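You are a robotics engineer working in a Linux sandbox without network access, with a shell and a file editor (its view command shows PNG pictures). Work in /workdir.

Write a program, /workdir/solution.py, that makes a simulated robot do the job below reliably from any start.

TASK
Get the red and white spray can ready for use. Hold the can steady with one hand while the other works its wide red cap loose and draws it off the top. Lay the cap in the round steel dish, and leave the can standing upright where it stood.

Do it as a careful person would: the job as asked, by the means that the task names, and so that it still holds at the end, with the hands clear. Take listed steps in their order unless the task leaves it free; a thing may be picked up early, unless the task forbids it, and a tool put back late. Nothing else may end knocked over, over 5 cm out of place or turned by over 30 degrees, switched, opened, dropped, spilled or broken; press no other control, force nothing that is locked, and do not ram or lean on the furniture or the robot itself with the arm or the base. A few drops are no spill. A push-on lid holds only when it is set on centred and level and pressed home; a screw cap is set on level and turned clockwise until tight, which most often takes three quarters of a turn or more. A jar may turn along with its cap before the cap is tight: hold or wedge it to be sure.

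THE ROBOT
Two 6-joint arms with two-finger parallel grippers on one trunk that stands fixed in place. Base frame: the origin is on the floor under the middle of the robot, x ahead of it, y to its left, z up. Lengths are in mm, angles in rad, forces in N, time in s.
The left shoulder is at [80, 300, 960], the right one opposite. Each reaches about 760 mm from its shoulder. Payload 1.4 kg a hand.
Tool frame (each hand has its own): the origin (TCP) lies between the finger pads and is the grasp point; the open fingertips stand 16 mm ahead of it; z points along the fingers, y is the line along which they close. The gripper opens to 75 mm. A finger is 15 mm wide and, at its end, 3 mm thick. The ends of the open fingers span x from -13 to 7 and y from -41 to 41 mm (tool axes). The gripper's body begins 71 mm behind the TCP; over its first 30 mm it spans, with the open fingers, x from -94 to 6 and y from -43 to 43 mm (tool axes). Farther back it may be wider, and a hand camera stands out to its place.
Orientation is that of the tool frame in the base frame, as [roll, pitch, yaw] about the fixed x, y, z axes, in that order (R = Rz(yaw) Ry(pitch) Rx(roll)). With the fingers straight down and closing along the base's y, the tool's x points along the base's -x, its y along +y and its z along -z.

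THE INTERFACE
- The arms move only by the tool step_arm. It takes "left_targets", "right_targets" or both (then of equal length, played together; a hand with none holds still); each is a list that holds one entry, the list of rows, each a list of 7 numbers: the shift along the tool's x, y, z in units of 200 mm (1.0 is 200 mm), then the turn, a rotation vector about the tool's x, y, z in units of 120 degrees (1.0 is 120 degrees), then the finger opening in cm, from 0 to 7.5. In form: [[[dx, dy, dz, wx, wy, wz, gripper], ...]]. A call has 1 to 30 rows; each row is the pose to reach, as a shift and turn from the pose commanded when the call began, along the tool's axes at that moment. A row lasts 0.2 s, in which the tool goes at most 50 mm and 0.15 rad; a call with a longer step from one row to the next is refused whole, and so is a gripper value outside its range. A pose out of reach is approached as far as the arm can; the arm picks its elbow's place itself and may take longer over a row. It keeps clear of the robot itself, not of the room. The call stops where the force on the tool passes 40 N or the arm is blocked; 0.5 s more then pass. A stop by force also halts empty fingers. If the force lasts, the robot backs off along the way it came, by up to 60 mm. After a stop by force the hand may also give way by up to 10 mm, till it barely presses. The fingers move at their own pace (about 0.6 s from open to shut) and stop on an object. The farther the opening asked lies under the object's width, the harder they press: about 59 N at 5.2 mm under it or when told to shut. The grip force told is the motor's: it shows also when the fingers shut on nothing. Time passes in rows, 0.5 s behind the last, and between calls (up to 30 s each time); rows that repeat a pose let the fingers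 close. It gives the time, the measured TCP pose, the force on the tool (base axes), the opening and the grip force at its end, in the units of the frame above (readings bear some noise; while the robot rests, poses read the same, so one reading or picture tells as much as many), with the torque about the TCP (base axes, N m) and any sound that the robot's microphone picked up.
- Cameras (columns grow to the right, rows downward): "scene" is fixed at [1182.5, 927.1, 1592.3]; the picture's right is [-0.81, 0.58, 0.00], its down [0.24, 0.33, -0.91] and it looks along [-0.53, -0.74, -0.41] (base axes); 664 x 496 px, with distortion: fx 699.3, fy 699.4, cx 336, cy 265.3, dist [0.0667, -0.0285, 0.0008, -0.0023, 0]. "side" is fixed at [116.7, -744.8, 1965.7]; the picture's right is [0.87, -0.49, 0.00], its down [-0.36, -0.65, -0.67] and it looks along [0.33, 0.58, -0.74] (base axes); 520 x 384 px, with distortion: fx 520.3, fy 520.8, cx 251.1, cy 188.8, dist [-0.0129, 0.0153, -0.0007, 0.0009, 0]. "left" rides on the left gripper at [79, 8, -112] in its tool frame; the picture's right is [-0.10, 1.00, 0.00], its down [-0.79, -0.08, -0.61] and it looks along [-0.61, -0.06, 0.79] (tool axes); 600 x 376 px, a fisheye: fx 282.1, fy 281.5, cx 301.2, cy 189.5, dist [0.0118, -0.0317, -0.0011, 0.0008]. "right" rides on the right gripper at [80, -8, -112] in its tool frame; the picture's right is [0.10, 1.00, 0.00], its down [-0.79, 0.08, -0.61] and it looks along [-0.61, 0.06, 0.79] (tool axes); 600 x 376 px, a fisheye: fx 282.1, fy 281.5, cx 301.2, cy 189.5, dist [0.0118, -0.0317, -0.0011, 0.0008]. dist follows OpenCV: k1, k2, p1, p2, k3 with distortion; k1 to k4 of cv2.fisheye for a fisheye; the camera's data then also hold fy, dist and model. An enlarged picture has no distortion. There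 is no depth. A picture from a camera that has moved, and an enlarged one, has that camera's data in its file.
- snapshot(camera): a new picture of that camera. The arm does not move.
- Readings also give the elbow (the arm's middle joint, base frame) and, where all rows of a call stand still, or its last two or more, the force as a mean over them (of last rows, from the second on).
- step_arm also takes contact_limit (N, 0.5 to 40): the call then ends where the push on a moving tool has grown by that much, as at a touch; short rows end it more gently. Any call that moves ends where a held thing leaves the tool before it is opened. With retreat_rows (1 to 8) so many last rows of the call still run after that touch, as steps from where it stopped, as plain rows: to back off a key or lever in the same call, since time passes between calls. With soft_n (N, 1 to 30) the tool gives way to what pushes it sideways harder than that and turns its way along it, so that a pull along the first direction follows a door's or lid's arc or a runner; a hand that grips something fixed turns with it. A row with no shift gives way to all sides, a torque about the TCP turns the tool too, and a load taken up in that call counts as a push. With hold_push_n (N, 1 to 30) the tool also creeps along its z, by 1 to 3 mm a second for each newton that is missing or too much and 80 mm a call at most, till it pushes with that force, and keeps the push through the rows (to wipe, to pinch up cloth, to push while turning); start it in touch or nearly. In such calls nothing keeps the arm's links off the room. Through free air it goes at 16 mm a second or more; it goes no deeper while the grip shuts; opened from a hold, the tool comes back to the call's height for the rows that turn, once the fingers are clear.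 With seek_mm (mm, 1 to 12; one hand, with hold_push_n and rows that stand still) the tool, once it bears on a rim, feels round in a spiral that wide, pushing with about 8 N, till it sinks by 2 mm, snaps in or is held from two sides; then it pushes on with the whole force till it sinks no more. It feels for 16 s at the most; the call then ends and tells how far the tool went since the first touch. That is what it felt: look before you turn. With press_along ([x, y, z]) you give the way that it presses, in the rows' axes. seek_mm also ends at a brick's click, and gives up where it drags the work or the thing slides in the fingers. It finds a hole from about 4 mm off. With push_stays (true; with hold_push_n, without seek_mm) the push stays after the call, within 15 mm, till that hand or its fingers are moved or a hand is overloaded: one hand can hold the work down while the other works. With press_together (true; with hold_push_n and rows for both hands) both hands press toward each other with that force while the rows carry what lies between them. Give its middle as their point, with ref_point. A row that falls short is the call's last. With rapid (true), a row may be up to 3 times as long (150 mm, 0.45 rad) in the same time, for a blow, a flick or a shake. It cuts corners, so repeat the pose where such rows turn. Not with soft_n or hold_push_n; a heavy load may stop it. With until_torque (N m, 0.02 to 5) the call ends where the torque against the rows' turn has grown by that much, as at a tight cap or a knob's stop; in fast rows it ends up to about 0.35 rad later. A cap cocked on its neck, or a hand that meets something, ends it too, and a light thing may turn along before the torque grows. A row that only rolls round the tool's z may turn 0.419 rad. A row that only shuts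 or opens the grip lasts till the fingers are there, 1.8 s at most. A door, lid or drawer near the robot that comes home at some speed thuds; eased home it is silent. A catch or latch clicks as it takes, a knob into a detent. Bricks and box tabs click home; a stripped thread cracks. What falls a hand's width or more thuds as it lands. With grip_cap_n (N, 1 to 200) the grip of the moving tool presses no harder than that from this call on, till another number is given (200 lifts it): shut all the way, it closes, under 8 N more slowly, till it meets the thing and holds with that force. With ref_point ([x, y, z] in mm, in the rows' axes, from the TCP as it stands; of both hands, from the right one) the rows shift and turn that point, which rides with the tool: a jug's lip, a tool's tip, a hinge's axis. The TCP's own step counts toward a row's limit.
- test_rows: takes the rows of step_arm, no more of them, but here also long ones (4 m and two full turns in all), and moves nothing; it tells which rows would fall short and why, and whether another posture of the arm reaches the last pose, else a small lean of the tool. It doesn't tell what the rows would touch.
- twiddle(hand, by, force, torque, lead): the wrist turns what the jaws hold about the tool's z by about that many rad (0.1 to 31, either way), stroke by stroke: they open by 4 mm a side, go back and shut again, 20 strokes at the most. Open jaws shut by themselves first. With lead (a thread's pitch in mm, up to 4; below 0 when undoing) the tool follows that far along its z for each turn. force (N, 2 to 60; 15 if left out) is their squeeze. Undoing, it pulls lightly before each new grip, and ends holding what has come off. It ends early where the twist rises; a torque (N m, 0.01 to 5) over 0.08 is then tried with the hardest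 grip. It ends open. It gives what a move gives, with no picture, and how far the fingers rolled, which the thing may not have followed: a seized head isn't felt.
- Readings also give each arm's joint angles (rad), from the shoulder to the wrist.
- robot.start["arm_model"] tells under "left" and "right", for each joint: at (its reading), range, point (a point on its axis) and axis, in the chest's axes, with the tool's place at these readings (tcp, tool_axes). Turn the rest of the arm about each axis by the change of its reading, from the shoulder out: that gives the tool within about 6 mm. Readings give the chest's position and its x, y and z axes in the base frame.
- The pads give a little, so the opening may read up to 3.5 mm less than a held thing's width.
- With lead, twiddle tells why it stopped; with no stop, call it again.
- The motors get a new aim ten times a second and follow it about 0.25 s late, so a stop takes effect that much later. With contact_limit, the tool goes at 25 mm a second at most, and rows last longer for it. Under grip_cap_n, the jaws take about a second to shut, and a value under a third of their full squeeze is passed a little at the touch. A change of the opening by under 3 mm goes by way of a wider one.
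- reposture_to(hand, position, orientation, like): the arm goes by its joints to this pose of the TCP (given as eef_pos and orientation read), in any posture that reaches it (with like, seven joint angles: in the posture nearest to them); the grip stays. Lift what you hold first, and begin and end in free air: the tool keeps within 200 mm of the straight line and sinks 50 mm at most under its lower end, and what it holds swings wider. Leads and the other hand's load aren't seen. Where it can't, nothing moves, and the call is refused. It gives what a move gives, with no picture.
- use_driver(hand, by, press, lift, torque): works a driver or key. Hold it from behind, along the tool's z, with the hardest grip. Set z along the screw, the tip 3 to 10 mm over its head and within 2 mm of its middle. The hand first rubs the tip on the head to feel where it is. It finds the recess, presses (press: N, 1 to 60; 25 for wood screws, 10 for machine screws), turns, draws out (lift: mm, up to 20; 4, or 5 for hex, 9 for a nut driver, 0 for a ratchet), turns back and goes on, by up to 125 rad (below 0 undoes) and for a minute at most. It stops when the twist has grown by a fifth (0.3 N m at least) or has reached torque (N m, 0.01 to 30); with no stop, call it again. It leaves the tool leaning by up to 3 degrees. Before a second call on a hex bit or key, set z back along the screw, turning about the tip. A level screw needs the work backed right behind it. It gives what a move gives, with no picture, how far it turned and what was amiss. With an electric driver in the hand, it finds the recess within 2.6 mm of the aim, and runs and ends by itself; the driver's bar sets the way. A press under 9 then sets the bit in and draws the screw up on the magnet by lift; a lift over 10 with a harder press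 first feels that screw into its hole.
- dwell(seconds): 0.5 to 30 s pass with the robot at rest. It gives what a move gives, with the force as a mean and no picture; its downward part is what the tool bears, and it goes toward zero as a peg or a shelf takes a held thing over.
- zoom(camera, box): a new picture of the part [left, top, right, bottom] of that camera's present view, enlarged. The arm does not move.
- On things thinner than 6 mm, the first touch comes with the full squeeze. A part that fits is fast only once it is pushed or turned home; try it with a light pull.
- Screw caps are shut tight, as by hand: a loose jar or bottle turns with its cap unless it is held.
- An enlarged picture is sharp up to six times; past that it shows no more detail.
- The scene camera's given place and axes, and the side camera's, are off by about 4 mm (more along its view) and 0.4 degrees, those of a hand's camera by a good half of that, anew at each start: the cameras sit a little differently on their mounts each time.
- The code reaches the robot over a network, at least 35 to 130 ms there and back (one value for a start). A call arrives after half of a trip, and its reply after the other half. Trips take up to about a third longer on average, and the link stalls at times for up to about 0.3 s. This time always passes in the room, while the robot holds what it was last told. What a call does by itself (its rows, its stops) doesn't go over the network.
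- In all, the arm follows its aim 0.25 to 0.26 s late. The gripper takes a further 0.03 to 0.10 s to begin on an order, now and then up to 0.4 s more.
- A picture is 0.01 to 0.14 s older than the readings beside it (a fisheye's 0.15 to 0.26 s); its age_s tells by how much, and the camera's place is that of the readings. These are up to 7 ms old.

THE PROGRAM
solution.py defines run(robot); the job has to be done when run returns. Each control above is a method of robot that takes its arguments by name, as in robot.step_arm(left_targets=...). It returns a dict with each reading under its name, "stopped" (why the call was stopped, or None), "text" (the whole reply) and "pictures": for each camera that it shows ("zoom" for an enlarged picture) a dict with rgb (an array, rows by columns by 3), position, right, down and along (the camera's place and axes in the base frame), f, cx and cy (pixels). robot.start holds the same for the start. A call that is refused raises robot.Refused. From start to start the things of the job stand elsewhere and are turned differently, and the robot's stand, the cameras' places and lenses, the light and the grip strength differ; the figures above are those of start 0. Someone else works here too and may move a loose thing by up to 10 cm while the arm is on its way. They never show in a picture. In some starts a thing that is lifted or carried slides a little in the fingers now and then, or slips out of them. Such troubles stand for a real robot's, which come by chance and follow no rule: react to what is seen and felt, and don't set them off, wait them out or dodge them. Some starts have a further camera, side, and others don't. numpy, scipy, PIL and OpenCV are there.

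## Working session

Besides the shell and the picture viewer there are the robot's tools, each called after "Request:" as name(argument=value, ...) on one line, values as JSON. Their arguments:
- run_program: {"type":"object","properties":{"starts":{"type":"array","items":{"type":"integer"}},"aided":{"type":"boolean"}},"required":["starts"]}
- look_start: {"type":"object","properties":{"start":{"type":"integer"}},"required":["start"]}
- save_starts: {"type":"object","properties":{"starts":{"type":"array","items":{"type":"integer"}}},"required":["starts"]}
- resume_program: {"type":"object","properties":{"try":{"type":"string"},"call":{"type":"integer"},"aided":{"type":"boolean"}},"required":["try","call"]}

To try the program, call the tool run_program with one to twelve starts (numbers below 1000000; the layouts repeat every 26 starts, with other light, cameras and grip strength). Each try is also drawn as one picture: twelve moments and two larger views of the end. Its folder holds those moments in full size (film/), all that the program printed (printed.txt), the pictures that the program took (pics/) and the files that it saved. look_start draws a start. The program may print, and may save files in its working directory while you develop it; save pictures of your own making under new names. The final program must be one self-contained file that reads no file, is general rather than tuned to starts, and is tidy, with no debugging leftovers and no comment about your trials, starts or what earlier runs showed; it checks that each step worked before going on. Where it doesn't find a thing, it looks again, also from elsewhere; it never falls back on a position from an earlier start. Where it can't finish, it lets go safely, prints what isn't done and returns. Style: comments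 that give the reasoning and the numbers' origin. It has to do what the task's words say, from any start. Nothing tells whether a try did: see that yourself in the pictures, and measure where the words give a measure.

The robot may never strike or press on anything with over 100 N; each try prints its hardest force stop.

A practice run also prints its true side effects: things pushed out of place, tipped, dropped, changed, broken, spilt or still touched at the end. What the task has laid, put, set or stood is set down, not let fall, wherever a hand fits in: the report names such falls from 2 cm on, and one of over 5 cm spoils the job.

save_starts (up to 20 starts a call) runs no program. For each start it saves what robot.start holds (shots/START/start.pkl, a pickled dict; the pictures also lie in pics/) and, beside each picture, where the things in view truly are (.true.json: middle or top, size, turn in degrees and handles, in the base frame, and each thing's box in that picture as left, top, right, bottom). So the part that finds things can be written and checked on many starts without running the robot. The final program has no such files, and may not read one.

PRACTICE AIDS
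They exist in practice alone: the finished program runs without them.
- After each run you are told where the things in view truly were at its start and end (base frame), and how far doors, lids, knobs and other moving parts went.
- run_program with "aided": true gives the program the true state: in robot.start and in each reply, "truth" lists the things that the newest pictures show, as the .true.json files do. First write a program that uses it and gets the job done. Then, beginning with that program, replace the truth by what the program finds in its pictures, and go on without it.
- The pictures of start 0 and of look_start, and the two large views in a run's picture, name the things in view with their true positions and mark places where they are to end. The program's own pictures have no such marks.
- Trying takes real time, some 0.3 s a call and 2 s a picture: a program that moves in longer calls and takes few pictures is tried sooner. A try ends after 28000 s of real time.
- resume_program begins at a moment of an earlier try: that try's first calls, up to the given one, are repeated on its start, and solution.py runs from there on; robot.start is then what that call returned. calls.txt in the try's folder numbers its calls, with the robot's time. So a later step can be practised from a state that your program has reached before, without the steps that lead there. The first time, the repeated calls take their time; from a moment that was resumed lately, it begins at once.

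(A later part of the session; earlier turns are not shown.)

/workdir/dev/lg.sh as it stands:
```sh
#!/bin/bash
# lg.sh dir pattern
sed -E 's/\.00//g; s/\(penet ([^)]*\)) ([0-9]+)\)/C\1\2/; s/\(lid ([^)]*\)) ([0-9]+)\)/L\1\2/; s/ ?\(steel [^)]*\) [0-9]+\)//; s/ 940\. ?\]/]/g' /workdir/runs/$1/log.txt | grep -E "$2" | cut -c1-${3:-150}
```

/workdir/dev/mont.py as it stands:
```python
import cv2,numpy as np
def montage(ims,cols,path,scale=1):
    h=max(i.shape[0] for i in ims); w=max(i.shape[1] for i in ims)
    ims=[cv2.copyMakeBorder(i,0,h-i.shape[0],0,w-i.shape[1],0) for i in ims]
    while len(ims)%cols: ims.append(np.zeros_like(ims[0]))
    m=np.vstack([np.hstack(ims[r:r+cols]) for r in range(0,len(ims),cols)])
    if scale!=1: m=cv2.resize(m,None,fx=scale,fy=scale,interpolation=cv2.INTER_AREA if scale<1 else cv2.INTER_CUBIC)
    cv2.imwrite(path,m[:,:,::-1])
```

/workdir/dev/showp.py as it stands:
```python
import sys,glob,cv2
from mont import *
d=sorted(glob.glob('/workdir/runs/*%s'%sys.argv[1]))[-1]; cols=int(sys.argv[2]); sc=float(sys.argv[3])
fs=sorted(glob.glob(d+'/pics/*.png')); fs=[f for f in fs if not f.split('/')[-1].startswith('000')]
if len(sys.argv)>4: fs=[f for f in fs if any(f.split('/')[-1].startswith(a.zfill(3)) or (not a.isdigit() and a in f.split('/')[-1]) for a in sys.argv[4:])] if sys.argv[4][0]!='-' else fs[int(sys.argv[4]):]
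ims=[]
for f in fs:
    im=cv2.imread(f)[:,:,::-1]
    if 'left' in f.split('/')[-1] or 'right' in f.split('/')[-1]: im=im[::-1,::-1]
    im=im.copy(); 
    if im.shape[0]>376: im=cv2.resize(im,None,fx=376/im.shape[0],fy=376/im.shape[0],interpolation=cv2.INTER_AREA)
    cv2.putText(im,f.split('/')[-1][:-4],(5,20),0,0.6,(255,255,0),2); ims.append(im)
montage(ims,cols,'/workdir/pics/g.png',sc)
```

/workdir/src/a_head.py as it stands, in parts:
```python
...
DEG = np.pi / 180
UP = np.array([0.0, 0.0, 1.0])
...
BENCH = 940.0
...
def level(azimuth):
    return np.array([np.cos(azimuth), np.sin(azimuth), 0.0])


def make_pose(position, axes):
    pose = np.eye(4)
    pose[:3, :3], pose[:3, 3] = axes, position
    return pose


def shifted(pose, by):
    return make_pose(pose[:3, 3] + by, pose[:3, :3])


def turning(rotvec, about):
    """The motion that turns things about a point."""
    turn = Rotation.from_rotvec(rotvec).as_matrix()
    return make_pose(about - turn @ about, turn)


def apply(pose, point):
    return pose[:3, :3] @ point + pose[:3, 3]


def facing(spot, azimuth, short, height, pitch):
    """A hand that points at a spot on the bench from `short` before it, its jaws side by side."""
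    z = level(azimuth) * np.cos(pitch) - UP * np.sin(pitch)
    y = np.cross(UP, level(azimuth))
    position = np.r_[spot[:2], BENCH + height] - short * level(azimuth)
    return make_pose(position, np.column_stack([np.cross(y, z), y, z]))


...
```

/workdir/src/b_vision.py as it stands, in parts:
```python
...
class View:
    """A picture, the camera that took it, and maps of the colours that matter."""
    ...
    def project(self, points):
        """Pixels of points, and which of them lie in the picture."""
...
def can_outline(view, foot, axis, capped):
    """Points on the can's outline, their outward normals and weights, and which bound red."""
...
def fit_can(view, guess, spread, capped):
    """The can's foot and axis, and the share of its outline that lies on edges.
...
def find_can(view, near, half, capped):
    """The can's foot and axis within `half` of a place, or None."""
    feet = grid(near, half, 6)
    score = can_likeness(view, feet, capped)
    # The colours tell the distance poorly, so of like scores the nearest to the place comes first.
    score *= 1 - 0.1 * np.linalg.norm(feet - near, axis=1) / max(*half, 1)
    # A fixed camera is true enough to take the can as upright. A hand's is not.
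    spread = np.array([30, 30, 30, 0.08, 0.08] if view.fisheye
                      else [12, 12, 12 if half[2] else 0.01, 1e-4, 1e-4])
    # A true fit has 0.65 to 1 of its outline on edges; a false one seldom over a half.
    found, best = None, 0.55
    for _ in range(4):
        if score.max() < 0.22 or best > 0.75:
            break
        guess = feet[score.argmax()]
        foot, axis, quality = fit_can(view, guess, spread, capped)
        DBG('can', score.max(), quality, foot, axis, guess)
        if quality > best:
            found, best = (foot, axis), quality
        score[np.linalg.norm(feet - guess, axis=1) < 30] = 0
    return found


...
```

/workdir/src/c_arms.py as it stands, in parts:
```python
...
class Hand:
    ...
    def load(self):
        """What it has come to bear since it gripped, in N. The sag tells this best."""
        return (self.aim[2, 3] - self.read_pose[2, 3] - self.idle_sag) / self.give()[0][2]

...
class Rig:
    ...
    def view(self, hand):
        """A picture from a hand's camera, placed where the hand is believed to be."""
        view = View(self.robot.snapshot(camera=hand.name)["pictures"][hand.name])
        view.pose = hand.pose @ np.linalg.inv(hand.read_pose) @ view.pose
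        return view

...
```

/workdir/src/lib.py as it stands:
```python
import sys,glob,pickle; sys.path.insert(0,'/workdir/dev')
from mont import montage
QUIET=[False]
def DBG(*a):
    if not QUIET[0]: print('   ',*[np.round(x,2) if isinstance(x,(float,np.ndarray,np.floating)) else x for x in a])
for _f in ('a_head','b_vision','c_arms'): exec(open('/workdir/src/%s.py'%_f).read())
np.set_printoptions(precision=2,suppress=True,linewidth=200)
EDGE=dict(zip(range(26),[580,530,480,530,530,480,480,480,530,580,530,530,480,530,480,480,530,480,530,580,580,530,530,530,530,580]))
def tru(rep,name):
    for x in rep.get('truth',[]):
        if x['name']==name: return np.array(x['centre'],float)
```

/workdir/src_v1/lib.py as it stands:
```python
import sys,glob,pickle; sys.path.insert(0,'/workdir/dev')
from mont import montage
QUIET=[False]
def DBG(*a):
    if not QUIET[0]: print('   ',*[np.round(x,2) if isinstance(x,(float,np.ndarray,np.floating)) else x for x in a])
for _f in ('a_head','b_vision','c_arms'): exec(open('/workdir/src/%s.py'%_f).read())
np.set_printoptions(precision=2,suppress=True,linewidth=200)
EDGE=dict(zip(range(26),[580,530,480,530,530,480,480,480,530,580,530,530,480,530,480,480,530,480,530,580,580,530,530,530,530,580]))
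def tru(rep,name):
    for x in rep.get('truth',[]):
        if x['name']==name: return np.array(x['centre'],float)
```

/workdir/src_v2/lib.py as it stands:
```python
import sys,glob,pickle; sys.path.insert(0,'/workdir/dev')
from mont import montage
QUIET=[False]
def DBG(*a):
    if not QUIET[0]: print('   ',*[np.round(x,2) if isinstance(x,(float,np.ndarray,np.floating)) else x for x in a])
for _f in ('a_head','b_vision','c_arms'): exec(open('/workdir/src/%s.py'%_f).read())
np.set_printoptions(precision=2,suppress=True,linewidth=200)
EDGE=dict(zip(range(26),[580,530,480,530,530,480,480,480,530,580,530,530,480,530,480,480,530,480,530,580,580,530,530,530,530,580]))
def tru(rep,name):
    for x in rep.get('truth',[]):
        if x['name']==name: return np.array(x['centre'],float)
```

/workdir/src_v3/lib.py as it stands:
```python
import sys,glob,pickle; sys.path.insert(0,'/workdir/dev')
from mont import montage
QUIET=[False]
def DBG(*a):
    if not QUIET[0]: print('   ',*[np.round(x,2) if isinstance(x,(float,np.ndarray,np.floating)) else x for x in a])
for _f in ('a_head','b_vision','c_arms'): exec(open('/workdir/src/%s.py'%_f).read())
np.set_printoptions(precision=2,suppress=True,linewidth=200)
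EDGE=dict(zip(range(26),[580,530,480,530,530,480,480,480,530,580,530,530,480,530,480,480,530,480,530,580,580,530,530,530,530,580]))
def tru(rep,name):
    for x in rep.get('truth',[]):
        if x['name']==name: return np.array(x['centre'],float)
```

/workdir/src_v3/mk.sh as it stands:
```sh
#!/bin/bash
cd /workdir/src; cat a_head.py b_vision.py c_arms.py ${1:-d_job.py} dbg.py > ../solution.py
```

Request:
run_program(starts=[144,122,123,125,126,127,128,130], aided=true)

```text
start 144: the program ran to its end; ended at 177 s after 148 calls; force stops 0; side effects: none; picture: runs/032_start144/film.png
truly, at the start (base frame, mm): penetrating oil can middle [597.0, -222.0, 1021.0], turned -125.0 degrees; parts dish top [595.0, -56.0, 954.0], turned 64.0 degrees; lid middle [597.0, -222.0, 1093.0], turned -125.0 degrees; steel parts dish middle [595.0, -56.0, 961.0], turned 64.0 degrees
truly, at the end (base frame, mm): penetrating oil can middle [604.0, -219.0, 1021.0], turned -128.0 degrees; parts dish top [595.0, -56.0, 954.0], turned 64.0 degrees; lid middle [592.0, -50.0, 977.0], turned -88.0 degrees; steel parts dish middle [595.0, -56.0, 961.0], turned 64.0 degrees; orange flat screwdriver middle [780.0, -252.0, 953.0], turned -86.0 degrees
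truly, parts that move: shaft handwheel turns from 0 (shut) to 360 (open) degrees: -0 at the start, -0 to -0 on the way, -0 at the end; hex cover bolt turns from 0 (shut) to 180 (open) degrees: 0 at the start, 0 to 0 on the way, 0 at the end; gearbox cover slides from -1 (shut) to 1 (open) mm: 0 at the start, 0 to 0 on the way, 0 at the end; slotted cover screw turns from 0 (shut) to 360 (open) degrees: 0 at the start, 0 to 0 on the way, 0 at the end; socket cap screw turns from 0 (shut) to 360 (open) degrees: 0 at the start, 0 to 0 on the way, 0 at the end; filler pipe turns from 0 (shut) to 180 (open) degrees: 0 at the start, 0 to 0 on the way, 0 at the end
SHOVE can 2 [ 30. -93.  -0.]
Trouble: the right hand does not see the can where it was.
SHOVE dish [ -9. -40.  -0.]

start 122: the program ran to its end; ended at 90 s after 81 calls; force stops 0; side effects: none; picture: runs/032_start122/film.png
truly, at the start (base frame, mm): penetrating oil can middle [601.0, -96.0, 1021.0], turned -9.0 degrees; parts dish top [631.0, 147.0, 954.0], turned 135.0 degrees; steel parts dish middle [631.0, 147.0, 961.0], turned 135.0 degrees; lid middle [601.0, -96.0, 1093.0], turned -9.0 degrees; orange flat screwdriver middle [830.0, -252.0, 953.0], turned -86.0 degrees
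truly, at the end (base frame, mm): penetrating oil can middle [600.0, -95.0, 1021.0], turned -11.0 degrees; parts dish top [631.0, 147.0, 954.0], turned 135.0 degrees; lid middle [624.0, 144.0, 977.0], turned 28.0 degrees; steel parts dish middle [631.0, 147.0, 961.0], turned 135.0 degrees
truly, parts that move: shaft handwheel turns from 0 (shut) to 360 (open) degrees: -0 at the start, -0 to -0 on the way, -0 at the end; hex cover bolt turns from 0 (shut) to 180 (open) degrees: 0 at the start, 0 to 0 on the way, 0 at the end
SHOVE can 0 [ 89. -34.  -0.]
Trouble: the right hand does not see the can where it was.
SHOVE dish [ -6. -71.  -0.]

start 123: the program ran to its end; ended at 94 s after 84 calls; force stops 0; side effects: none; picture: runs/032_start123/film.png
truly, at the start (base frame, mm): penetrating oil can middle [621.0, -98.0, 1021.0], turned 70.0 degrees; parts dish top [688.0, 132.0, 954.0], turned -34.0 degrees; steel parts dish middle [688.0, 132.0, 961.0], turned -34.0 degrees; lid middle [621.0, -98.0, 1093.0], turned 70.0 degrees
truly, at the end (base frame, mm): penetrating oil can middle [625.0, -101.0, 1021.0], turned 65.0 degrees; parts dish top [688.0, 132.0, 954.0], turned -34.0 degrees; lid middle [687.0, 130.0, 977.0], turned 99.0 degrees; steel parts dish middle [688.0, 132.0, 961.0], turned -34.0 degrees
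truly, parts that move: shaft handwheel turns from 0 (shut) to 360 (open) degrees: -0 at the start, -0 to -0 on the way, -0 at the end; hex cover bolt turns from 0 (shut) to 180 (open) degrees: 0 at the start, 0 to 0 on the way, 0 at the end
SHOVE can 2 [80. 45. -0.]
Trouble: the right hand does not see the can where it was.
SHOVE dish [ 36. -38.  -0.]

start 125: the program ran to its end; ended at 108 s after 94 calls; force stops 0; side effects: none; picture: runs/032_start125/film.png
truly, at the start (base frame, mm): penetrating oil can middle [603.0, -39.0, 1021.0], turned 137.0 degrees; parts dish top [695.0, 106.0, 954.0], turned 8.0 degrees; steel parts dish middle [695.0, 106.0, 961.0], turned 8.0 degrees; lid middle [603.0, -39.0, 1093.0], turned 137.0 degrees
truly, at the end (base frame, mm): penetrating oil can middle [600.0, -41.0, 1021.0], turned 134.0 degrees; parts dish top [695.0, 106.0, 954.0], turned 8.0 degrees; lid middle [694.0, 108.0, 977.0], turned 165.0 degrees; steel parts dish middle [695.0, 106.0, 961.0], turned 8.0 degrees
truly, parts that move: shaft handwheel turns from 0 (shut) to 360 (open) degrees: -0 at the start, -0 to -0 on the way, -0 at the end
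SHOVE can 2 [41. -5. -0.]
Trouble: the right hand does not see the can where it was.
SHOVE dish [ 39. -50.  -0.]

start 126: the program ran to its end; ended at 157 s after 136 calls; force stops 0; side effects: none; picture: runs/032_start126/film.png
truly, at the start (base frame, mm): penetrating oil can middle [613.0, -160.0, 1021.0], turned 82.0 degrees; parts dish top [618.0, 214.0, 954.0], turned -65.0 degrees; steel parts dish middle [618.0, 214.0, 961.0], turned -65.0 degrees; lid middle [613.0, -160.0, 1093.0], turned 82.0 degrees
truly, at the end (base frame, mm): penetrating oil can middle [615.0, -157.0, 1021.0], turned 48.0 degrees; parts dish top [618.0, 214.0, 954.0], turned -65.0 degrees; lid middle [620.0, 219.0, 977.0], turned 93.0 degrees; steel parts dish middle [618.0, 214.0, 961.0], turned -65.0 degrees
truly, parts that move: hex cover bolt turns from 0 (shut) to 180 (open) degrees: 0 at the start, 0 to 0 on the way, 0 at the end; shaft handwheel turns from 0 (shut) to 360 (open) degrees: -0 at the start, -0 to -0 on the way, -0 at the end; gearbox cover slides from -1 (shut) to 1 (open) mm: 0 at the start, 0 to 0 on the way, 0 at the end; slotted cover screw turns from 0 (shut) to 360 (open) degrees: 0 at the start, 0 to 0 on the way, 0 at the end; socket cap screw turns from 0 (shut) to 360 (open) degrees: 0 at the start, 0 to 0 on the way, 0 at the end
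SHOVE can 0 [ 41. -31.  -0.]
Trouble: the right hand does not see the can where it was.
The can slipped in the fingers.
SHOVE dish [  4. -79.  -0.]

start 127: the program ran to its end; ended at 224 s after 200 calls; force stops 0; side effects: none; picture: runs/032_start127/film.png
truly, at the start (base frame, mm): penetrating oil can middle [720.0, -77.0, 1021.0], turned -97.0 degrees; parts dish top [611.0, 95.0, 954.0], turned -133.0 degrees; steel parts dish middle [611.0, 95.0, 961.0], turned -133.0 degrees; lid middle [720.0, -77.0, 1093.0], turned -97.0 degrees
truly, at the end (base frame, mm): penetrating oil can middle [726.0, -70.0, 1021.0], turned -97.0 degrees; parts dish top [611.0, 95.0, 954.0], turned -133.0 degrees; lid middle [609.0, 94.0, 977.0], turned -53.0 degrees; steel parts dish middle [611.0, 95.0, 961.0], turned -133.0 degrees; orange flat screwdriver middle [830.0, -202.0, 953.0], turned -86.0 degrees; broad plastic scraper middle [826.0, -2.0, 942.0], turned -87.0 degrees
truly, parts that move: shaft handwheel turns from 0 (shut) to 360 (open) degrees: -0 at the start, -0 to -0 on the way, -0 at the end; hex cover bolt turns from 0 (shut) to 180 (open) degrees: 0 at the start, 0 to 0 on the way, 0 at the end; gearbox cover slides from -1 (shut) to 1 (open) mm: 0 at the start, 0 to 0 on the way, 0 at the end; socket cap screw turns from 0 (shut) to 360 (open) degrees: 0 at the start, 0 to 0 on the way, 0 at the end; slotted cover screw turns from 0 (shut) to 360 (open) degrees: 0 at the start, 0 to 0 on the way, 0 at the end
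SHOVE can 2 [28. 33. -0.]
Trouble: the right hand does not see the can where it was.
The can slipped in the fingers.
SHOVE dish [ 84. -26.  -0.]
Trouble: the right hand does not see the can where it was.

start 128: the program ran to its end; ended at 166 s after 150 calls; force stops 0; side effects: none; picture: runs/032_start128/film.png
truly, at the start (base frame, mm): penetrating oil can middle [637.0, -246.0, 1021.0], turned -29.0 degrees; parts dish top [633.0, 151.0, 954.0], turned 41.0 degrees; steel parts dish middle [633.0, 151.0, 961.0], turned 41.0 degrees; lid middle [637.0, -246.0, 1093.0], turned -29.0 degrees; orange flat screwdriver middle [830.0, -252.0, 953.0], turned -86.0 degrees
truly, at the end (base frame, mm): penetrating oil can middle [642.0, -242.0, 1021.0], turned -27.0 degrees; parts dish top [633.0, 151.0, 954.0], turned 41.0 degrees; lid middle [628.0, 138.0, 977.0], turned 29.0 degrees; steel parts dish middle [633.0, 151.0, 961.0], turned 41.0 degrees; orange flat screwdriver middle [830.0, -252.0, 953.0], turned -86.0 degrees
truly, parts that move: hex cover bolt turns from 0 (shut) to 180 (open) degrees: 0 at the start, 0 to 0 on the way, 0 at the end; socket cap screw turns from 0 (shut) to 360 (open) degrees: 0 at the start, 0 to 0 on the way, 0 at the end; shaft handwheel turns from 0 (shut) to 360 (open) degrees: -0 at the start, -0 to -0 on the way, -0 at the end; gearbox cover slides from -1 (shut) to 1 (open) mm: 0 at the start, 0 to 0 on the way, 0 at the end; slotted cover screw turns from 0 (shut) to 360 (open) degrees: 0 at the start, 0 to 0 on the way, 0 at the end; filler pipe turns from 0 (shut) to 180 (open) degrees: 0 at the start, 0 to 0 on the way, 0 at the end
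SHOVE can 1 [40. 70. -0.]
Trouble: the right hand does not see the can where it was.
SHOVE dish [ 78. -26.  -0.]

start 130: the program ran to its end; ended at 202 s after 171 calls; force stops 0; side effects: none; picture: runs/032_start130/film.png
truly, at the start (base frame, mm): penetrating oil can middle [635.0, -134.0, 1021.0], turned 167.0 degrees; parts dish top [675.0, 209.0, 954.0], turned 128.0 degrees; steel parts dish middle [675.0, 209.0, 961.0], turned 128.0 degrees; lid middle [635.0, -134.0, 1093.0], turned 167.0 degrees
truly, at the end (base frame, mm): penetrating oil can middle [635.0, -130.0, 1021.0], turned 169.0 degrees; parts dish top [675.0, 209.0, 954.0], turned 128.0 degrees; lid middle [679.0, 209.0, 977.0], turned -135.0 degrees; steel parts dish middle [675.0, 209.0, 961.0], turned 128.0 degrees
truly, parts that move: hex cover bolt turns from 0 (shut) to 180 (open) degrees: 0 at the start, 0 to 0 on the way, 0 at the end; shaft handwheel turns from 0 (shut) to 360 (open) degrees: -0 at the start, -0 to -0 on the way, -0 at the end
SHOVE can 0 [-42.  35.  -0.]
Trouble: the right hand does not see the can where it was.
SHOVE dish [ 35. -87.  -0.]
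The can slipped in the fingers.
```

```bash
cd /workdir; python3 dev/legs.py 32 32 | head -5; for s in 126 127 130; do echo == $s; dev/lg.sh 032_start$s '^(survey|home|TROUBLE|snap [0-9]+ right|plan)' 90 | awk '/^snap/{l=$0;next}{print $0 "   <" substr(l,1,48)}'; done; dev/lg.sh 032_start127 '.' 170 | grep -B14 TROUBLE | tail -16
```

```text
032_start126 -12/6.3 +0/6.1 +19/3.6 +18/1.3
032_start127 +7/3.3
032_start130 -3/5.0 -3/5.3 +1/5.2 +7/4.5 +7/3.8 +6/3.2 +5/2.7
9 overshoot [ 9.1 15.9 19.3 20.8] minload [4.7 4.  3.8 3.6] maxload [6.4 7.2 7.2 7.2] drop [1.2 2.2 2.5 2.7]
[(np.float64(14.700000000000045), np.float64(4.98), np.float64(7.22), np.float64(2.08), '032_start126'), (np.float64(20.799999999999955), np.float64(3.64), np.float64(6.42), np.float64(2.6799999999999997), '032_start127'), (np.float64(14.099999999999909), np.float64(4.27), np.float64(7.11), np.float64(1.6899999999999995), '032_start130')]
== 126
survey [612.17 -160.14] 530.17   <snap 2 right (C(613 -160 1021)0 L(613 -160 1093)
plan (232.76 [584.17 -80.14] 0.70)   <snap 2 right (C(613 -160 1021)0 L(613 -160 1093)
TROUBLE the right hand does not see the can where it was   <snap 7 right (C(613 -160 1021)0 L(613 -160 1093)
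survey [610.17 -162.87] 530.17   <snap 9 right (C(613 -160 1021)0 L(613 -160 1093)
plan (233.44 [592.17 -50.87] 0.52)   <snap 9 right (C(613 -160 1021)0 L(613 -160 1093)
plan (533.44 [592.17 -50.87] 0.52)   <snap 16 right (C(613 -160 1021)0 L(613 -160 1093
survey [590.17 -129.79] 530.17   <snap 19 right (C(591 -130 1021)0 L(591 -130 1093
plan (180 [590.17 -129.79] 0.52)   <snap 19 right (C(591 -130 1021)0 L(591 -130 1093
survey [586.17 -130.31] 530.17   <snap 35 right (C(587 -129 1021)0 L(620 219 977)0
home [-26.25 30.93 0. ] [-25.95 29.76 0. ] 6.40   <snap 35 right (C(587 -129 1021)0 L(620 219 977)0
survey [612.17 -159.01] 530.17   <snap 41 right (C(615 -157 1021)0 L(620 219 977)0
home [1.76 2.73 0. ] [0.05 1.06 0. ] 0   <snap 41 right (C(615 -157 1021)0 L(620 219 977)0
== 127
survey [724.62 -77.36] 532.62   <snap 2 right (C(720 -77 1021)0 L(720 -77 1093)0)
plan (253.88 [594.62 -45.36] 0.52)   <snap 2 right (C(720 -77 1021)0 L(720 -77 1093)0)
TROUBLE the right hand does not see the can where it was   <snap 7 right (C(720 -77 1021)0 L(720 -77 1093)0)
survey [724.62 -78.61] 532.62   <snap 9 right (C(720 -77 1021)0 L(720 -77 1093)0)
plan (253.88 [594.62 -46.61] 0.52)   <snap 9 right (C(720 -77 1021)0 L(720 -77 1093)0)
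plan (553.88 [594.62 -46.61] 0.52)   <snap 16 right (C(720 -77 1021)0 L(720 -77 1093)0
survey [718.62 -80.84] 532.62   <snap 19 right (C(713 -79 1021)0 L(713 -79 1093)0
plan (548.06 [594.62 -48.84] 0.52)   <snap 19 right (C(713 -79 1021)0 L(713 -79 1093)0
plan (548.06 [594.62 -48.84] 0.52)   <snap 24 right (C(713 -79 1021)0 L(713 -79 1093)0
survey [592.62 -52.75] 532.62   <snap 27 right (C(589 -50 1021)0 L(589 -50 1093)0
plan (20 [592.62 -52.75] 0.52)   <snap 27 right (C(589 -50 1021)0 L(589 -50 1093)0
survey [592.62 -54.42] 532.62   <snap 45 right (C(589 -49 1021)0 L(609 94 977)0)
home [-131.94 27.06 0. ] [-131.98 22.96 0. ] 11.59   <snap 45 right (C(589 -49 1021)0 L(609 94 977)0)
TROUBLE the right hand does not see the can where it was   <snap 50 right (C(589 -49 1021)0 L(609 94 977)0)
survey [592.62 -53.41] 532.62   <snap 51 right (C(589 -49 1021)0 L(609 94 977)0)
home [-131.81 27.25 0. ] [-131.98 23.96 0. ] 11.59   <snap 51 right (C(589 -49 1021)0 L(609 94 977)0)
survey [722.62 -79.77] 532.62   <snap 57 right (C(726 -70 1021)0 L(609 94 977)0)
home [6.07 7.18 0. ] [-1.98 -2.39 0. ] 0   <snap 57 right (C(726 -70 1021)0 L(609 94 977)0)
== 130
survey [641.43 -132.05] 585.43   <snap 2 right (C(635 -134 1021)0 L(635 -134 1093)
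plan (308.01 [639.43 27.95] 0.70)   <snap 2 right (C(635 -134 1021)0 L(635 -134 1093)
TROUBLE the right hand does not see the can where it was   <snap 7 right (C(635 -134 1021)0 L(635 -134 1093)
survey [641.43 -133.25] 585.43   <snap 9 right (C(635 -134 1021)0 L(635 -134 1093)
plan (308.01 [639.43 26.75] 0.70)   <snap 9 right (C(635 -134 1021)0 L(635 -134 1093)
plan (608.01 [639.43 26.75] 0.70)   <snap 16 right (C(635 -134 1021)0 L(635 -134 1093
survey [637.43 22.01] 585.43   <snap 19 right (C(630 21 1021)0 L(630 21 1093)0)
plan (30 [637.43 22.01] 0.70)   <snap 19 right (C(630 21 1021)0 L(630 21 1093)0)
survey [637.43 20.16] 585.43   <snap 35 right (C(630 22 1021)0 L(679 209 977)0)
home [-3.38 159.56 0. ] [-4.01 152.24 0. ] 23.99   <snap 35 right (C(630 22 1021)0 L(679 209 977)0)
survey [637.43 -85.49] 585.43   <snap 41 right (C(631 -81 1021)0 L(679 209 977)0)
home [-3.59 53.98 0. ] [-4.01 46.59 0. ] 6.85   <snap 41 right (C(631 -81 1021)0 L(679 209 977)0)
survey [641.43 -133.55] 585.43   <snap 47 right (C(635 -130 1021)0 L(679 209 977)0
home [0.11 4.25 0. ] [-0.01 -1.47 0. ] 0   <snap 47 right (C(635 -130 1021)0 L(679 209 977)0
--
snap 47 scene (C(589 -49 1021)0 L(609 94 977)0)
can 0.50 0.74 [591.79 -51.92] [0. -0. 1.] [586.62 -54.42]
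home [-131.94 27.06 0. ] [-131.98 22.96 0. ] 11.59
move t179 r [464.7 -126.5 1067.8] [30. 35.5 0.6] w74.9 F[3 1 1] lead[-2 -2 1] -> [462.7 -129.4 1070. ] [30. 35. 0.]
snap 48 right (C(589 -49 1021)0 L(609 94 977)0)
can 0.97 0.84 [598.01 -52.53 944.35] [0.02 0.02 1. ] [616.62 -42.42 934. ]
sight t179 r [464.7 -126.5 1059.1] [30.1 33.9 0.7] w74.9 F[3 1 1] lead[-2 -2 1] [600.88 -50.66] [0.91 -4.63 11.88] [1.57 1.87 1.3 ]
move t180 r [510.7 -104.2 1045.1] [29.9 27.2 -0.5] w74.9 F[-4 -2 -2] lead[2 3 1] -> [514.7 -99.4 1045. ] [30. 27. 0.]
snap 49 right (C(589 -49 1021)0 L(609 94 977)0)
can 0.97 0.83 [592.47 -50.52 941.25] [-0.02 -0.01 1. ] [604.62 -42.42 934. ]
sight t180 r [510.7 -104.2 1045.6] [30. 28.3 -0.3] w74.9 F[-4 -2 -2] lead[2 3 1] [590.64 -51.29] [5.19 -3.49 4.02] [1.49 2.94 1.44]
move t183 r [566.8 -69.1 1039.9] [29.9 9.6 0.1] w74.9 F[0 0 2] lead[-1 1 -6] -> [566.6 -69.4 1040. ] [30. 10. 0.]
snap 50 right (C(589 -49 1021)0 L(609 94 977)0)
can 0.52 0.36 [571.88 -89.74 967.28] [0.06 0.01 1. ] [592.62 -54.42]
TROUBLE the right hand does not see the can where it was
```

```bash
cd /workdir/dev; python3 showp.py 032_start127 2 1 50 56; cd ..; grep -h -A1 '^snap.*right' runs/0{19,20,23,24,31,32}_*/log.txt | grep '^can' | awk '{print $2,$3}' | awk '$1<0.56{print $2}' | sort -n | tr '\n' ' '
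```

```text
0.36 0.47 0.66 0.67 0.68 0.68 0.69 0.69 0.69 0.70 0.71 0.71 0.71 0.71 0.72 0.72 0.72 0.72 0.73 0.73 0.73 0.73 0.73 0.73 0.74 0.74 0.75 0.75 0.75 0.75 0.76 0.76 0.76 0.76 0.77 0.77 0.77 0.79 0.79 0.79 0.80 0.80 0.80 0.80 0.81 0.83 0.83 0.83 0.83 0.84 0.84 0.85 0.86 0.86 0.86 0.86 0.88 0.88 0.88 0.89 0.90 0.90 0.92 0.93 0.95 Traceback (most recent call last):
  File "/workdir/dev/showp.py", line 13, in <module>
    montage(ims,cols,'/workdir/pics/g.png',sc)
    ~~~~~~~^^^^^^^^^^^^^^^^^^^^^^^^^^^^^^^^^^^
  File "/workdir/dev/mont.py", line 3, in montage
    h=max(i.shape[0] for i in ims); w=max(i.shape[1] for i in ims)
ValueError: max() iterable argument is empty
```

View /workdir/pics/g.png

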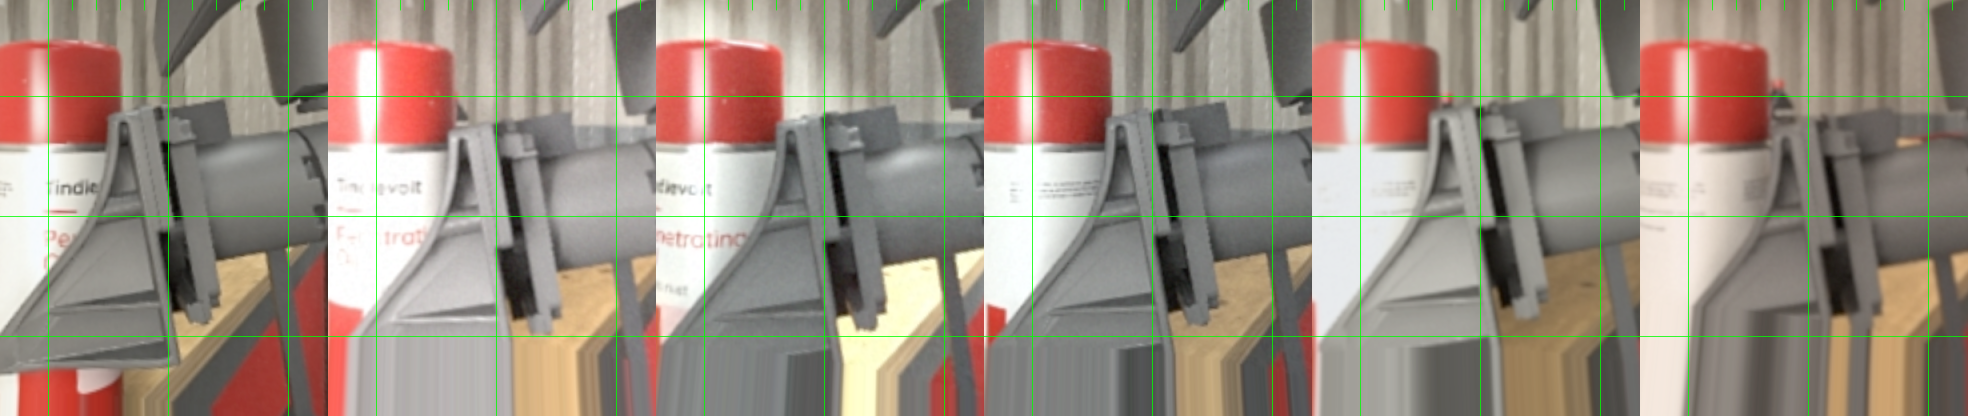

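```bash
cd /workdir/src; cat > t_last.py <<'E'
from lib import *
import re
from PIL import Image
QUIET[0]=True
def last_looks(pat):
    for d in sorted(glob.glob(pat)):
        L=open(d+'/log.txt').read().split('\n'); bare=False; err=None; can=None
        for i,l in enumerate(L):
            if l.startswith('pull'): bare=True
            if l.startswith('move') and ' r ' in l: mv=[np.array(x.split(),float) for x in re.findall(r'\[([^\]]*)\]',l)]
            if bare and l.startswith('snap') and ' right' in l and abs(mv[5][1]-10)<0.1:
                k=int(l.split()[1]); r=pickle.load(open(d+'/s%02d_right.pkl'%k,'rb'))
                read=make_pose(r['right_eef_pos'],Rotation.from_euler('xyz',r['right_orientation']).as_matrix())
                az,p,ro=np.radians(mv[1]); P=facing(np.zeros(3),az,0,0,p); P[:3,:3]=P[:3,:3]@Rotation.from_rotvec([0,0,ro]).as_matrix(); P[:3,3]=mv[0]
                v=View(r['pictures']['right']); v.pose=P@np.linalg.inv(read)@v.pose
                can=np.r_[mv[4][:2],BENCH]+30*level(np.radians(mv[5][0]))
                yield d.split('/')[-1],k,v,can,r
if __name__=='__main__':
    ims=[]
    for n,k,v,can,r in last_looks('/workdir/runs/032_start127'):
        im=r['pictures']['right']['rgb'].copy()
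        for foot,axis,col in ((can,UP,(0,255,0)),(*fit_can(v,can,np.array([30,30,30,.08,.08]),False)[:2],(255,0,255))):
            px,seen=v.project(can_outline(v,foot,axis,False)[0])
            for p in px[seen]: cv2.circle(im,(int(p[0]),int(p[1])),1,col,-1)
        ims.append(im)
    Image.fromarray(np.hstack(ims)).save('/workdir/pics/g.png')
E
python3 t_last.py
```

```text
Traceback (most recent call last):
  File "/workdir/src/t_last.py", line 20, in <module>
    for n,k,v,can,r in last_looks('/workdir/runs/032_start127'):
                       ~~~~~~~~~~^^^^^^^^^^^^^^^^^^^^^^^^^^^^^^
  File "/workdir/src/t_last.py", line 13, in last_looks
    read=make_pose(r['right_eef_pos'],Rotation.from_euler('xyz',r['right_orientation']).as_matrix())
                   ~^^^^^^^^^^^^^^^^^
KeyError: 'right_eef_pos'
```

View /workdir/pics/g.png

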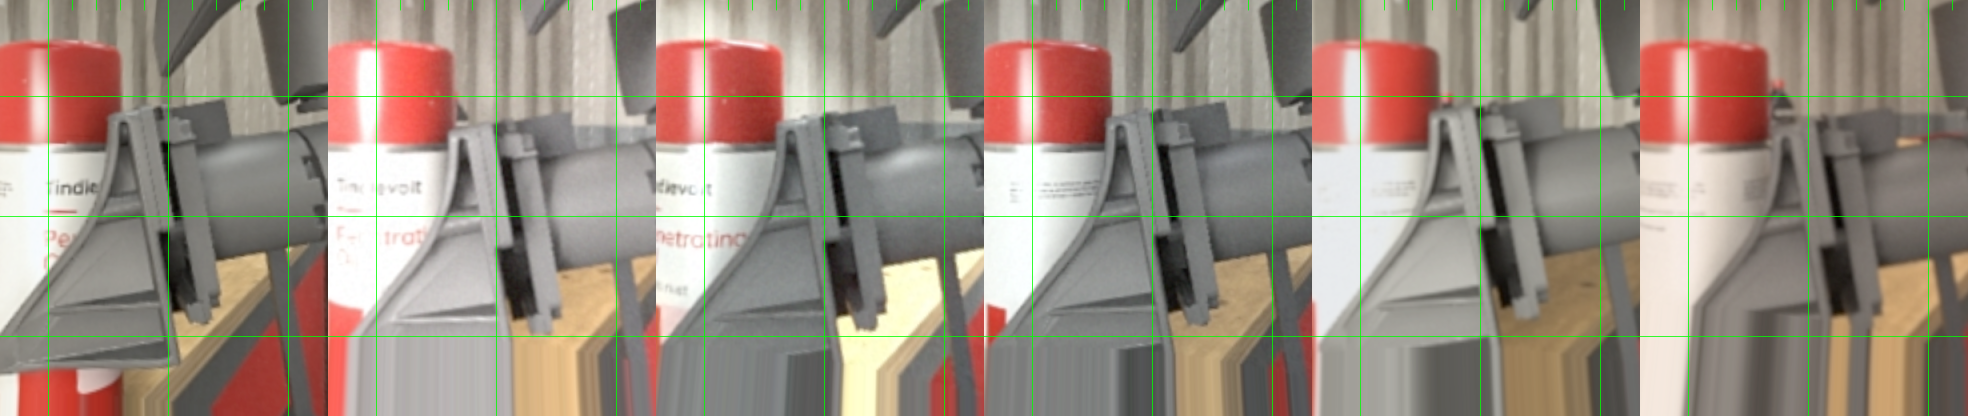

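```bash
cd /workdir/src; python3 - <<'E'
s=open('t_last.py').read()
a=s.index("                read=make_pose"); b=s.index("                az,p,ro")
s=s[:a]+s[b:]
s=s.replace("v.pose=P@np.linalg.inv(read)@v.pose","v.pose=P@MOUNT")
s=s.replace("def last_looks","_u,_,_v=np.linalg.svd(np.array([[.1,1,0],[-.79,.08,-.61],[-.61,.06,.79]])); MOUNT=make_pose([80,-8,-112],(_u@_v).T)\ndef last_looks")
open('t_last.py','w').write(s)
E
rm /workdir/pics/g.png; python3 t_last.py && ls /workdir/pics/g.png
```

```text
/workdir/pics/g.png
```

View /workdir/pics/g.png

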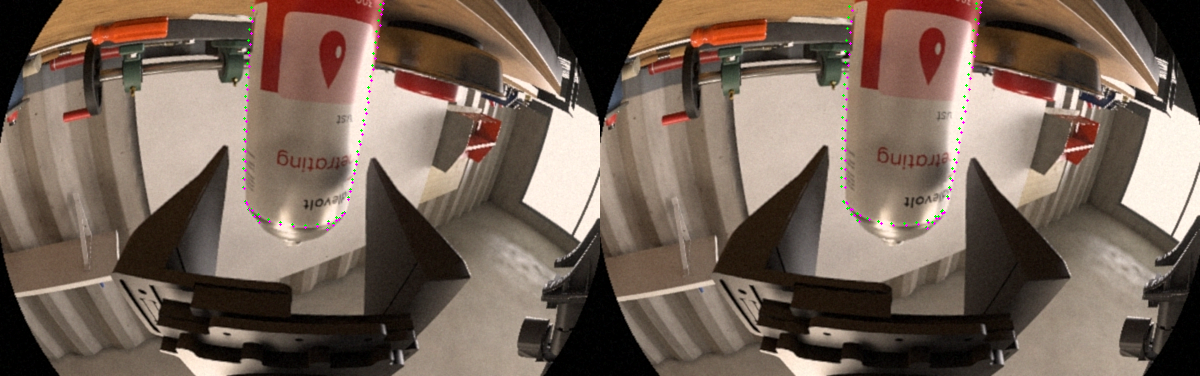

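```bash
cd /workdir/src; cat > t_last2.py <<'E'
from t_last import *
from multiprocessing import Pool
def one(pat):
    out=[]
    for n,k,v,can,r in last_looks(pat):
        rng=np.random.default_rng(k); base=v.pose
        ref=fit_can(v,can,np.array([8,8,8,.04,.04]),False); 
        for t in range(4):
            M=shifted(turning(rng.normal(size=3)*1*DEG,can+100*UP),rng.normal(size=3)*4); v.pose=M@base
            row=[]
            for sp in ([30,30,30,.08,.08],[10,10,10,.04,.04],[6,6,6,.03,.03]):
                f,a,q=fit_can(v,can,np.array(sp),False)
                row+=[np.linalg.norm(f+100*a-apply(M,ref[0]+100*ref[1])),q]
            out.append(row)
    return out
if __name__=='__main__':
    R=np.array(sum(Pool(2).map(one,sorted(glob.glob('/workdir/runs/02[34]_*')+glob.glob('/workdir/runs/03[12]_*'))),[]))
    print(len(R))
    for k in (0,2,4): print('err',np.percentile(R[:,k],[50,90,98,100]).round(1),'q',np.percentile(R[:,k+1],[50,10,2,0]).round(2),'fail',(R[:,k+1]<0.55).sum())
E
time python3 t_last2.py
```

```text
164
err [ 1.4 25.1 34.1 43. ] q [0.75 0.63 0.48 0.36] fail 8
err [ 0.3  6.  25.3 31.7] q [0.75 0.66 0.53 0.4 ] fail 4
err [ 0.3  4.6 13.  20.8] q [0.75 0.68 0.56 0.37] fail 2
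real	1m17.399s
user	2m32.955s
sys	0m0.351s
```

```bash
cd /workdir/src; cat > t_last2.py <<'E'
from t_last import *
from multiprocessing import Pool
SP=([30,30,30,.08,.08],[8,8,4,.02,.02],[6,6,3,.015,.015],[4,4,2,.01,.01])
def one(pat):
    out=[]
    for n,k,v,can,r in last_looks(pat):
        rng=np.random.default_rng(k); base=v.pose
        ref=fit_can(v,can,np.array([6,6,4,.03,.03]),False); 
        for t in range(4):
            M=shifted(turning(rng.normal(size=3)*.7*DEG,can+100*UP),rng.normal(size=3)*3*(t>0)); v.pose=M@base
            row=[]
            for sp in SP:
                f,a,q=fit_can(v,can,np.array(sp),False); e=f+100*a-apply(M,ref[0]+100*ref[1])
                row+=[np.hypot(*e[:2]),abs(e[2]),q]
            out.append(row+[*(ref[0]+100*ref[1]-can-100*UP),np.degrees(np.hypot(*ref[1][:2]))])
    return out
if __name__=='__main__':
    R=np.array(sum(Pool(2).map(one,sorted(glob.glob('/workdir/runs/02[34]_*')+glob.glob('/workdir/runs/03[12]_*'))),[]))
    print(len(R),'ref',np.percentile(abs(R[:,-4:]),[50,90,100],axis=0).round(1).T)
    for k in range(0,3*len(SP),3): print('xy',np.percentile(R[:,k],[50,90,98,100]).round(1),'z',np.percentile(R[:,k+1],[50,90,98,100]).round(1),'q',np.percentile(R[:,k+2],[50,10,2,0]).round(2),'fail',(R[:,k+2]<0.55).sum())
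E
time python3 t_last2.py
```

```text
164 ref [[1.1 2.2 2.8]
 [2.  4.2 6.9]
 [1.8 5.  5.9]
 [0.9 2.  3.1]]
xy [ 0.7  4.5 27.9 40.3] z [ 0.8 17.3 25.5 48.8] q [0.76 0.65 0.44 0.31] fail 9
xy [ 0.3  2.3  3.  18. ] z [ 0.2  3.7 11.5 12.9] q [0.75 0.67 0.56 0.52] fail 1
xy [0.4 2.5 3.3 5.6] z [ 0.3  3.7 11.  12.3] q [0.74 0.66 0.57 0.52] fail 1
xy [0.7 3.4 4.6 9.5] z [ 0.6  4.2 10.9 12.3] q [0.72 0.6  0.49 0.45] fail 10
real	1m42.486s
user	3m22.560s
sys	0m0.398s
```

```bash
cd /workdir/src; python3 - <<'E'
def sub(f,a,b):
    s=open(f).read(); assert s.count(a)==1,(f,a,s.count(a)); open(f,'w').write(s.replace(a,b))
sub('b_vision.py','''    # A fixed camera is true enough to take the can as upright. A hand's is not.
    spread = np.array([30, 30, 30, 0.08, 0.08] if view.fisheye
                      else [12, 12, 12 if half[2] else 0.01, 1e-4, 1e-4])
''','''    if not view.fisheye:    # a fixed camera is true enough to take the can as upright
        spread = np.array([12, 12, 12 if half[2] else 0.01, 1e-4, 1e-4])
    elif any(half):
        spread = np.array([30, 30, 30, 0.08, 0.08])
    else:                   # the hand has just seen it, so its own error has changed little
        spread = np.array([6, 6, 3, 0.015, 0.015])
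''')
E
./mk.sh; cd ..; for d in runs/0{18,19,20,23,24,31,32}_*; do n=$(grep -B1 '^leg' $d/log.txt | grep -c -- '-> \[[^]]* 11[0-9][0-9]\.'); [ $n -gt 0 ] && echo $d $n; done; cat src/t_plan.py
```

```text
runs/031_start124 10
exec(open('lib.py').read()); exec(open('d_job.py').read()); import kin,time
QUIET[0]=True
class Rb: pass
for i in range(26):
    r=Rb(); r.start=kin.start(i); T=kin.truth(i); j=Job(r)
    d=T.get('steel parts dish') or T['parts dish']; j.dish=np.r_[np.array(d.get('centre',d.get('top')),float)[:2],BENCH]; j.can=np.r_[T['lid']['centre'][:2],BENCH]; j.edge=EDGE[i]
    t0=time.time()
    try:
        a0=heading(j.can-j.right.shoulder); spot,az=j.choose_spot(a0,True); gap=j.way_clearance(a0,spot,az); c=j.can; j.can=spot
        j.grip_pitch=j.cap_pitch(spot,az-HANDS_APART,15); sp,a,p,lo,g=j.laying()
        if g: j.can=c; sp,a,p,lo,g2=j.laying(); g=1+g2; j.can=spot
        print(i,c[:2],'->',spot[:2],'e+%.0f az %.0f p %.0f gap %.0f'%(spot[0]-j.edge,az/DEG,j.cap_pitch(spot,az-HANDS_APART,15)/DEG,gap),'STAY' if spot is c else '','lay %.0f az %.0f p %.0f'%((sp-j.dish)@level(a),a/DEG,p/DEG),j.dish[:2],"g %.0f"%g)
    except Trouble as e: print(i,e)
```

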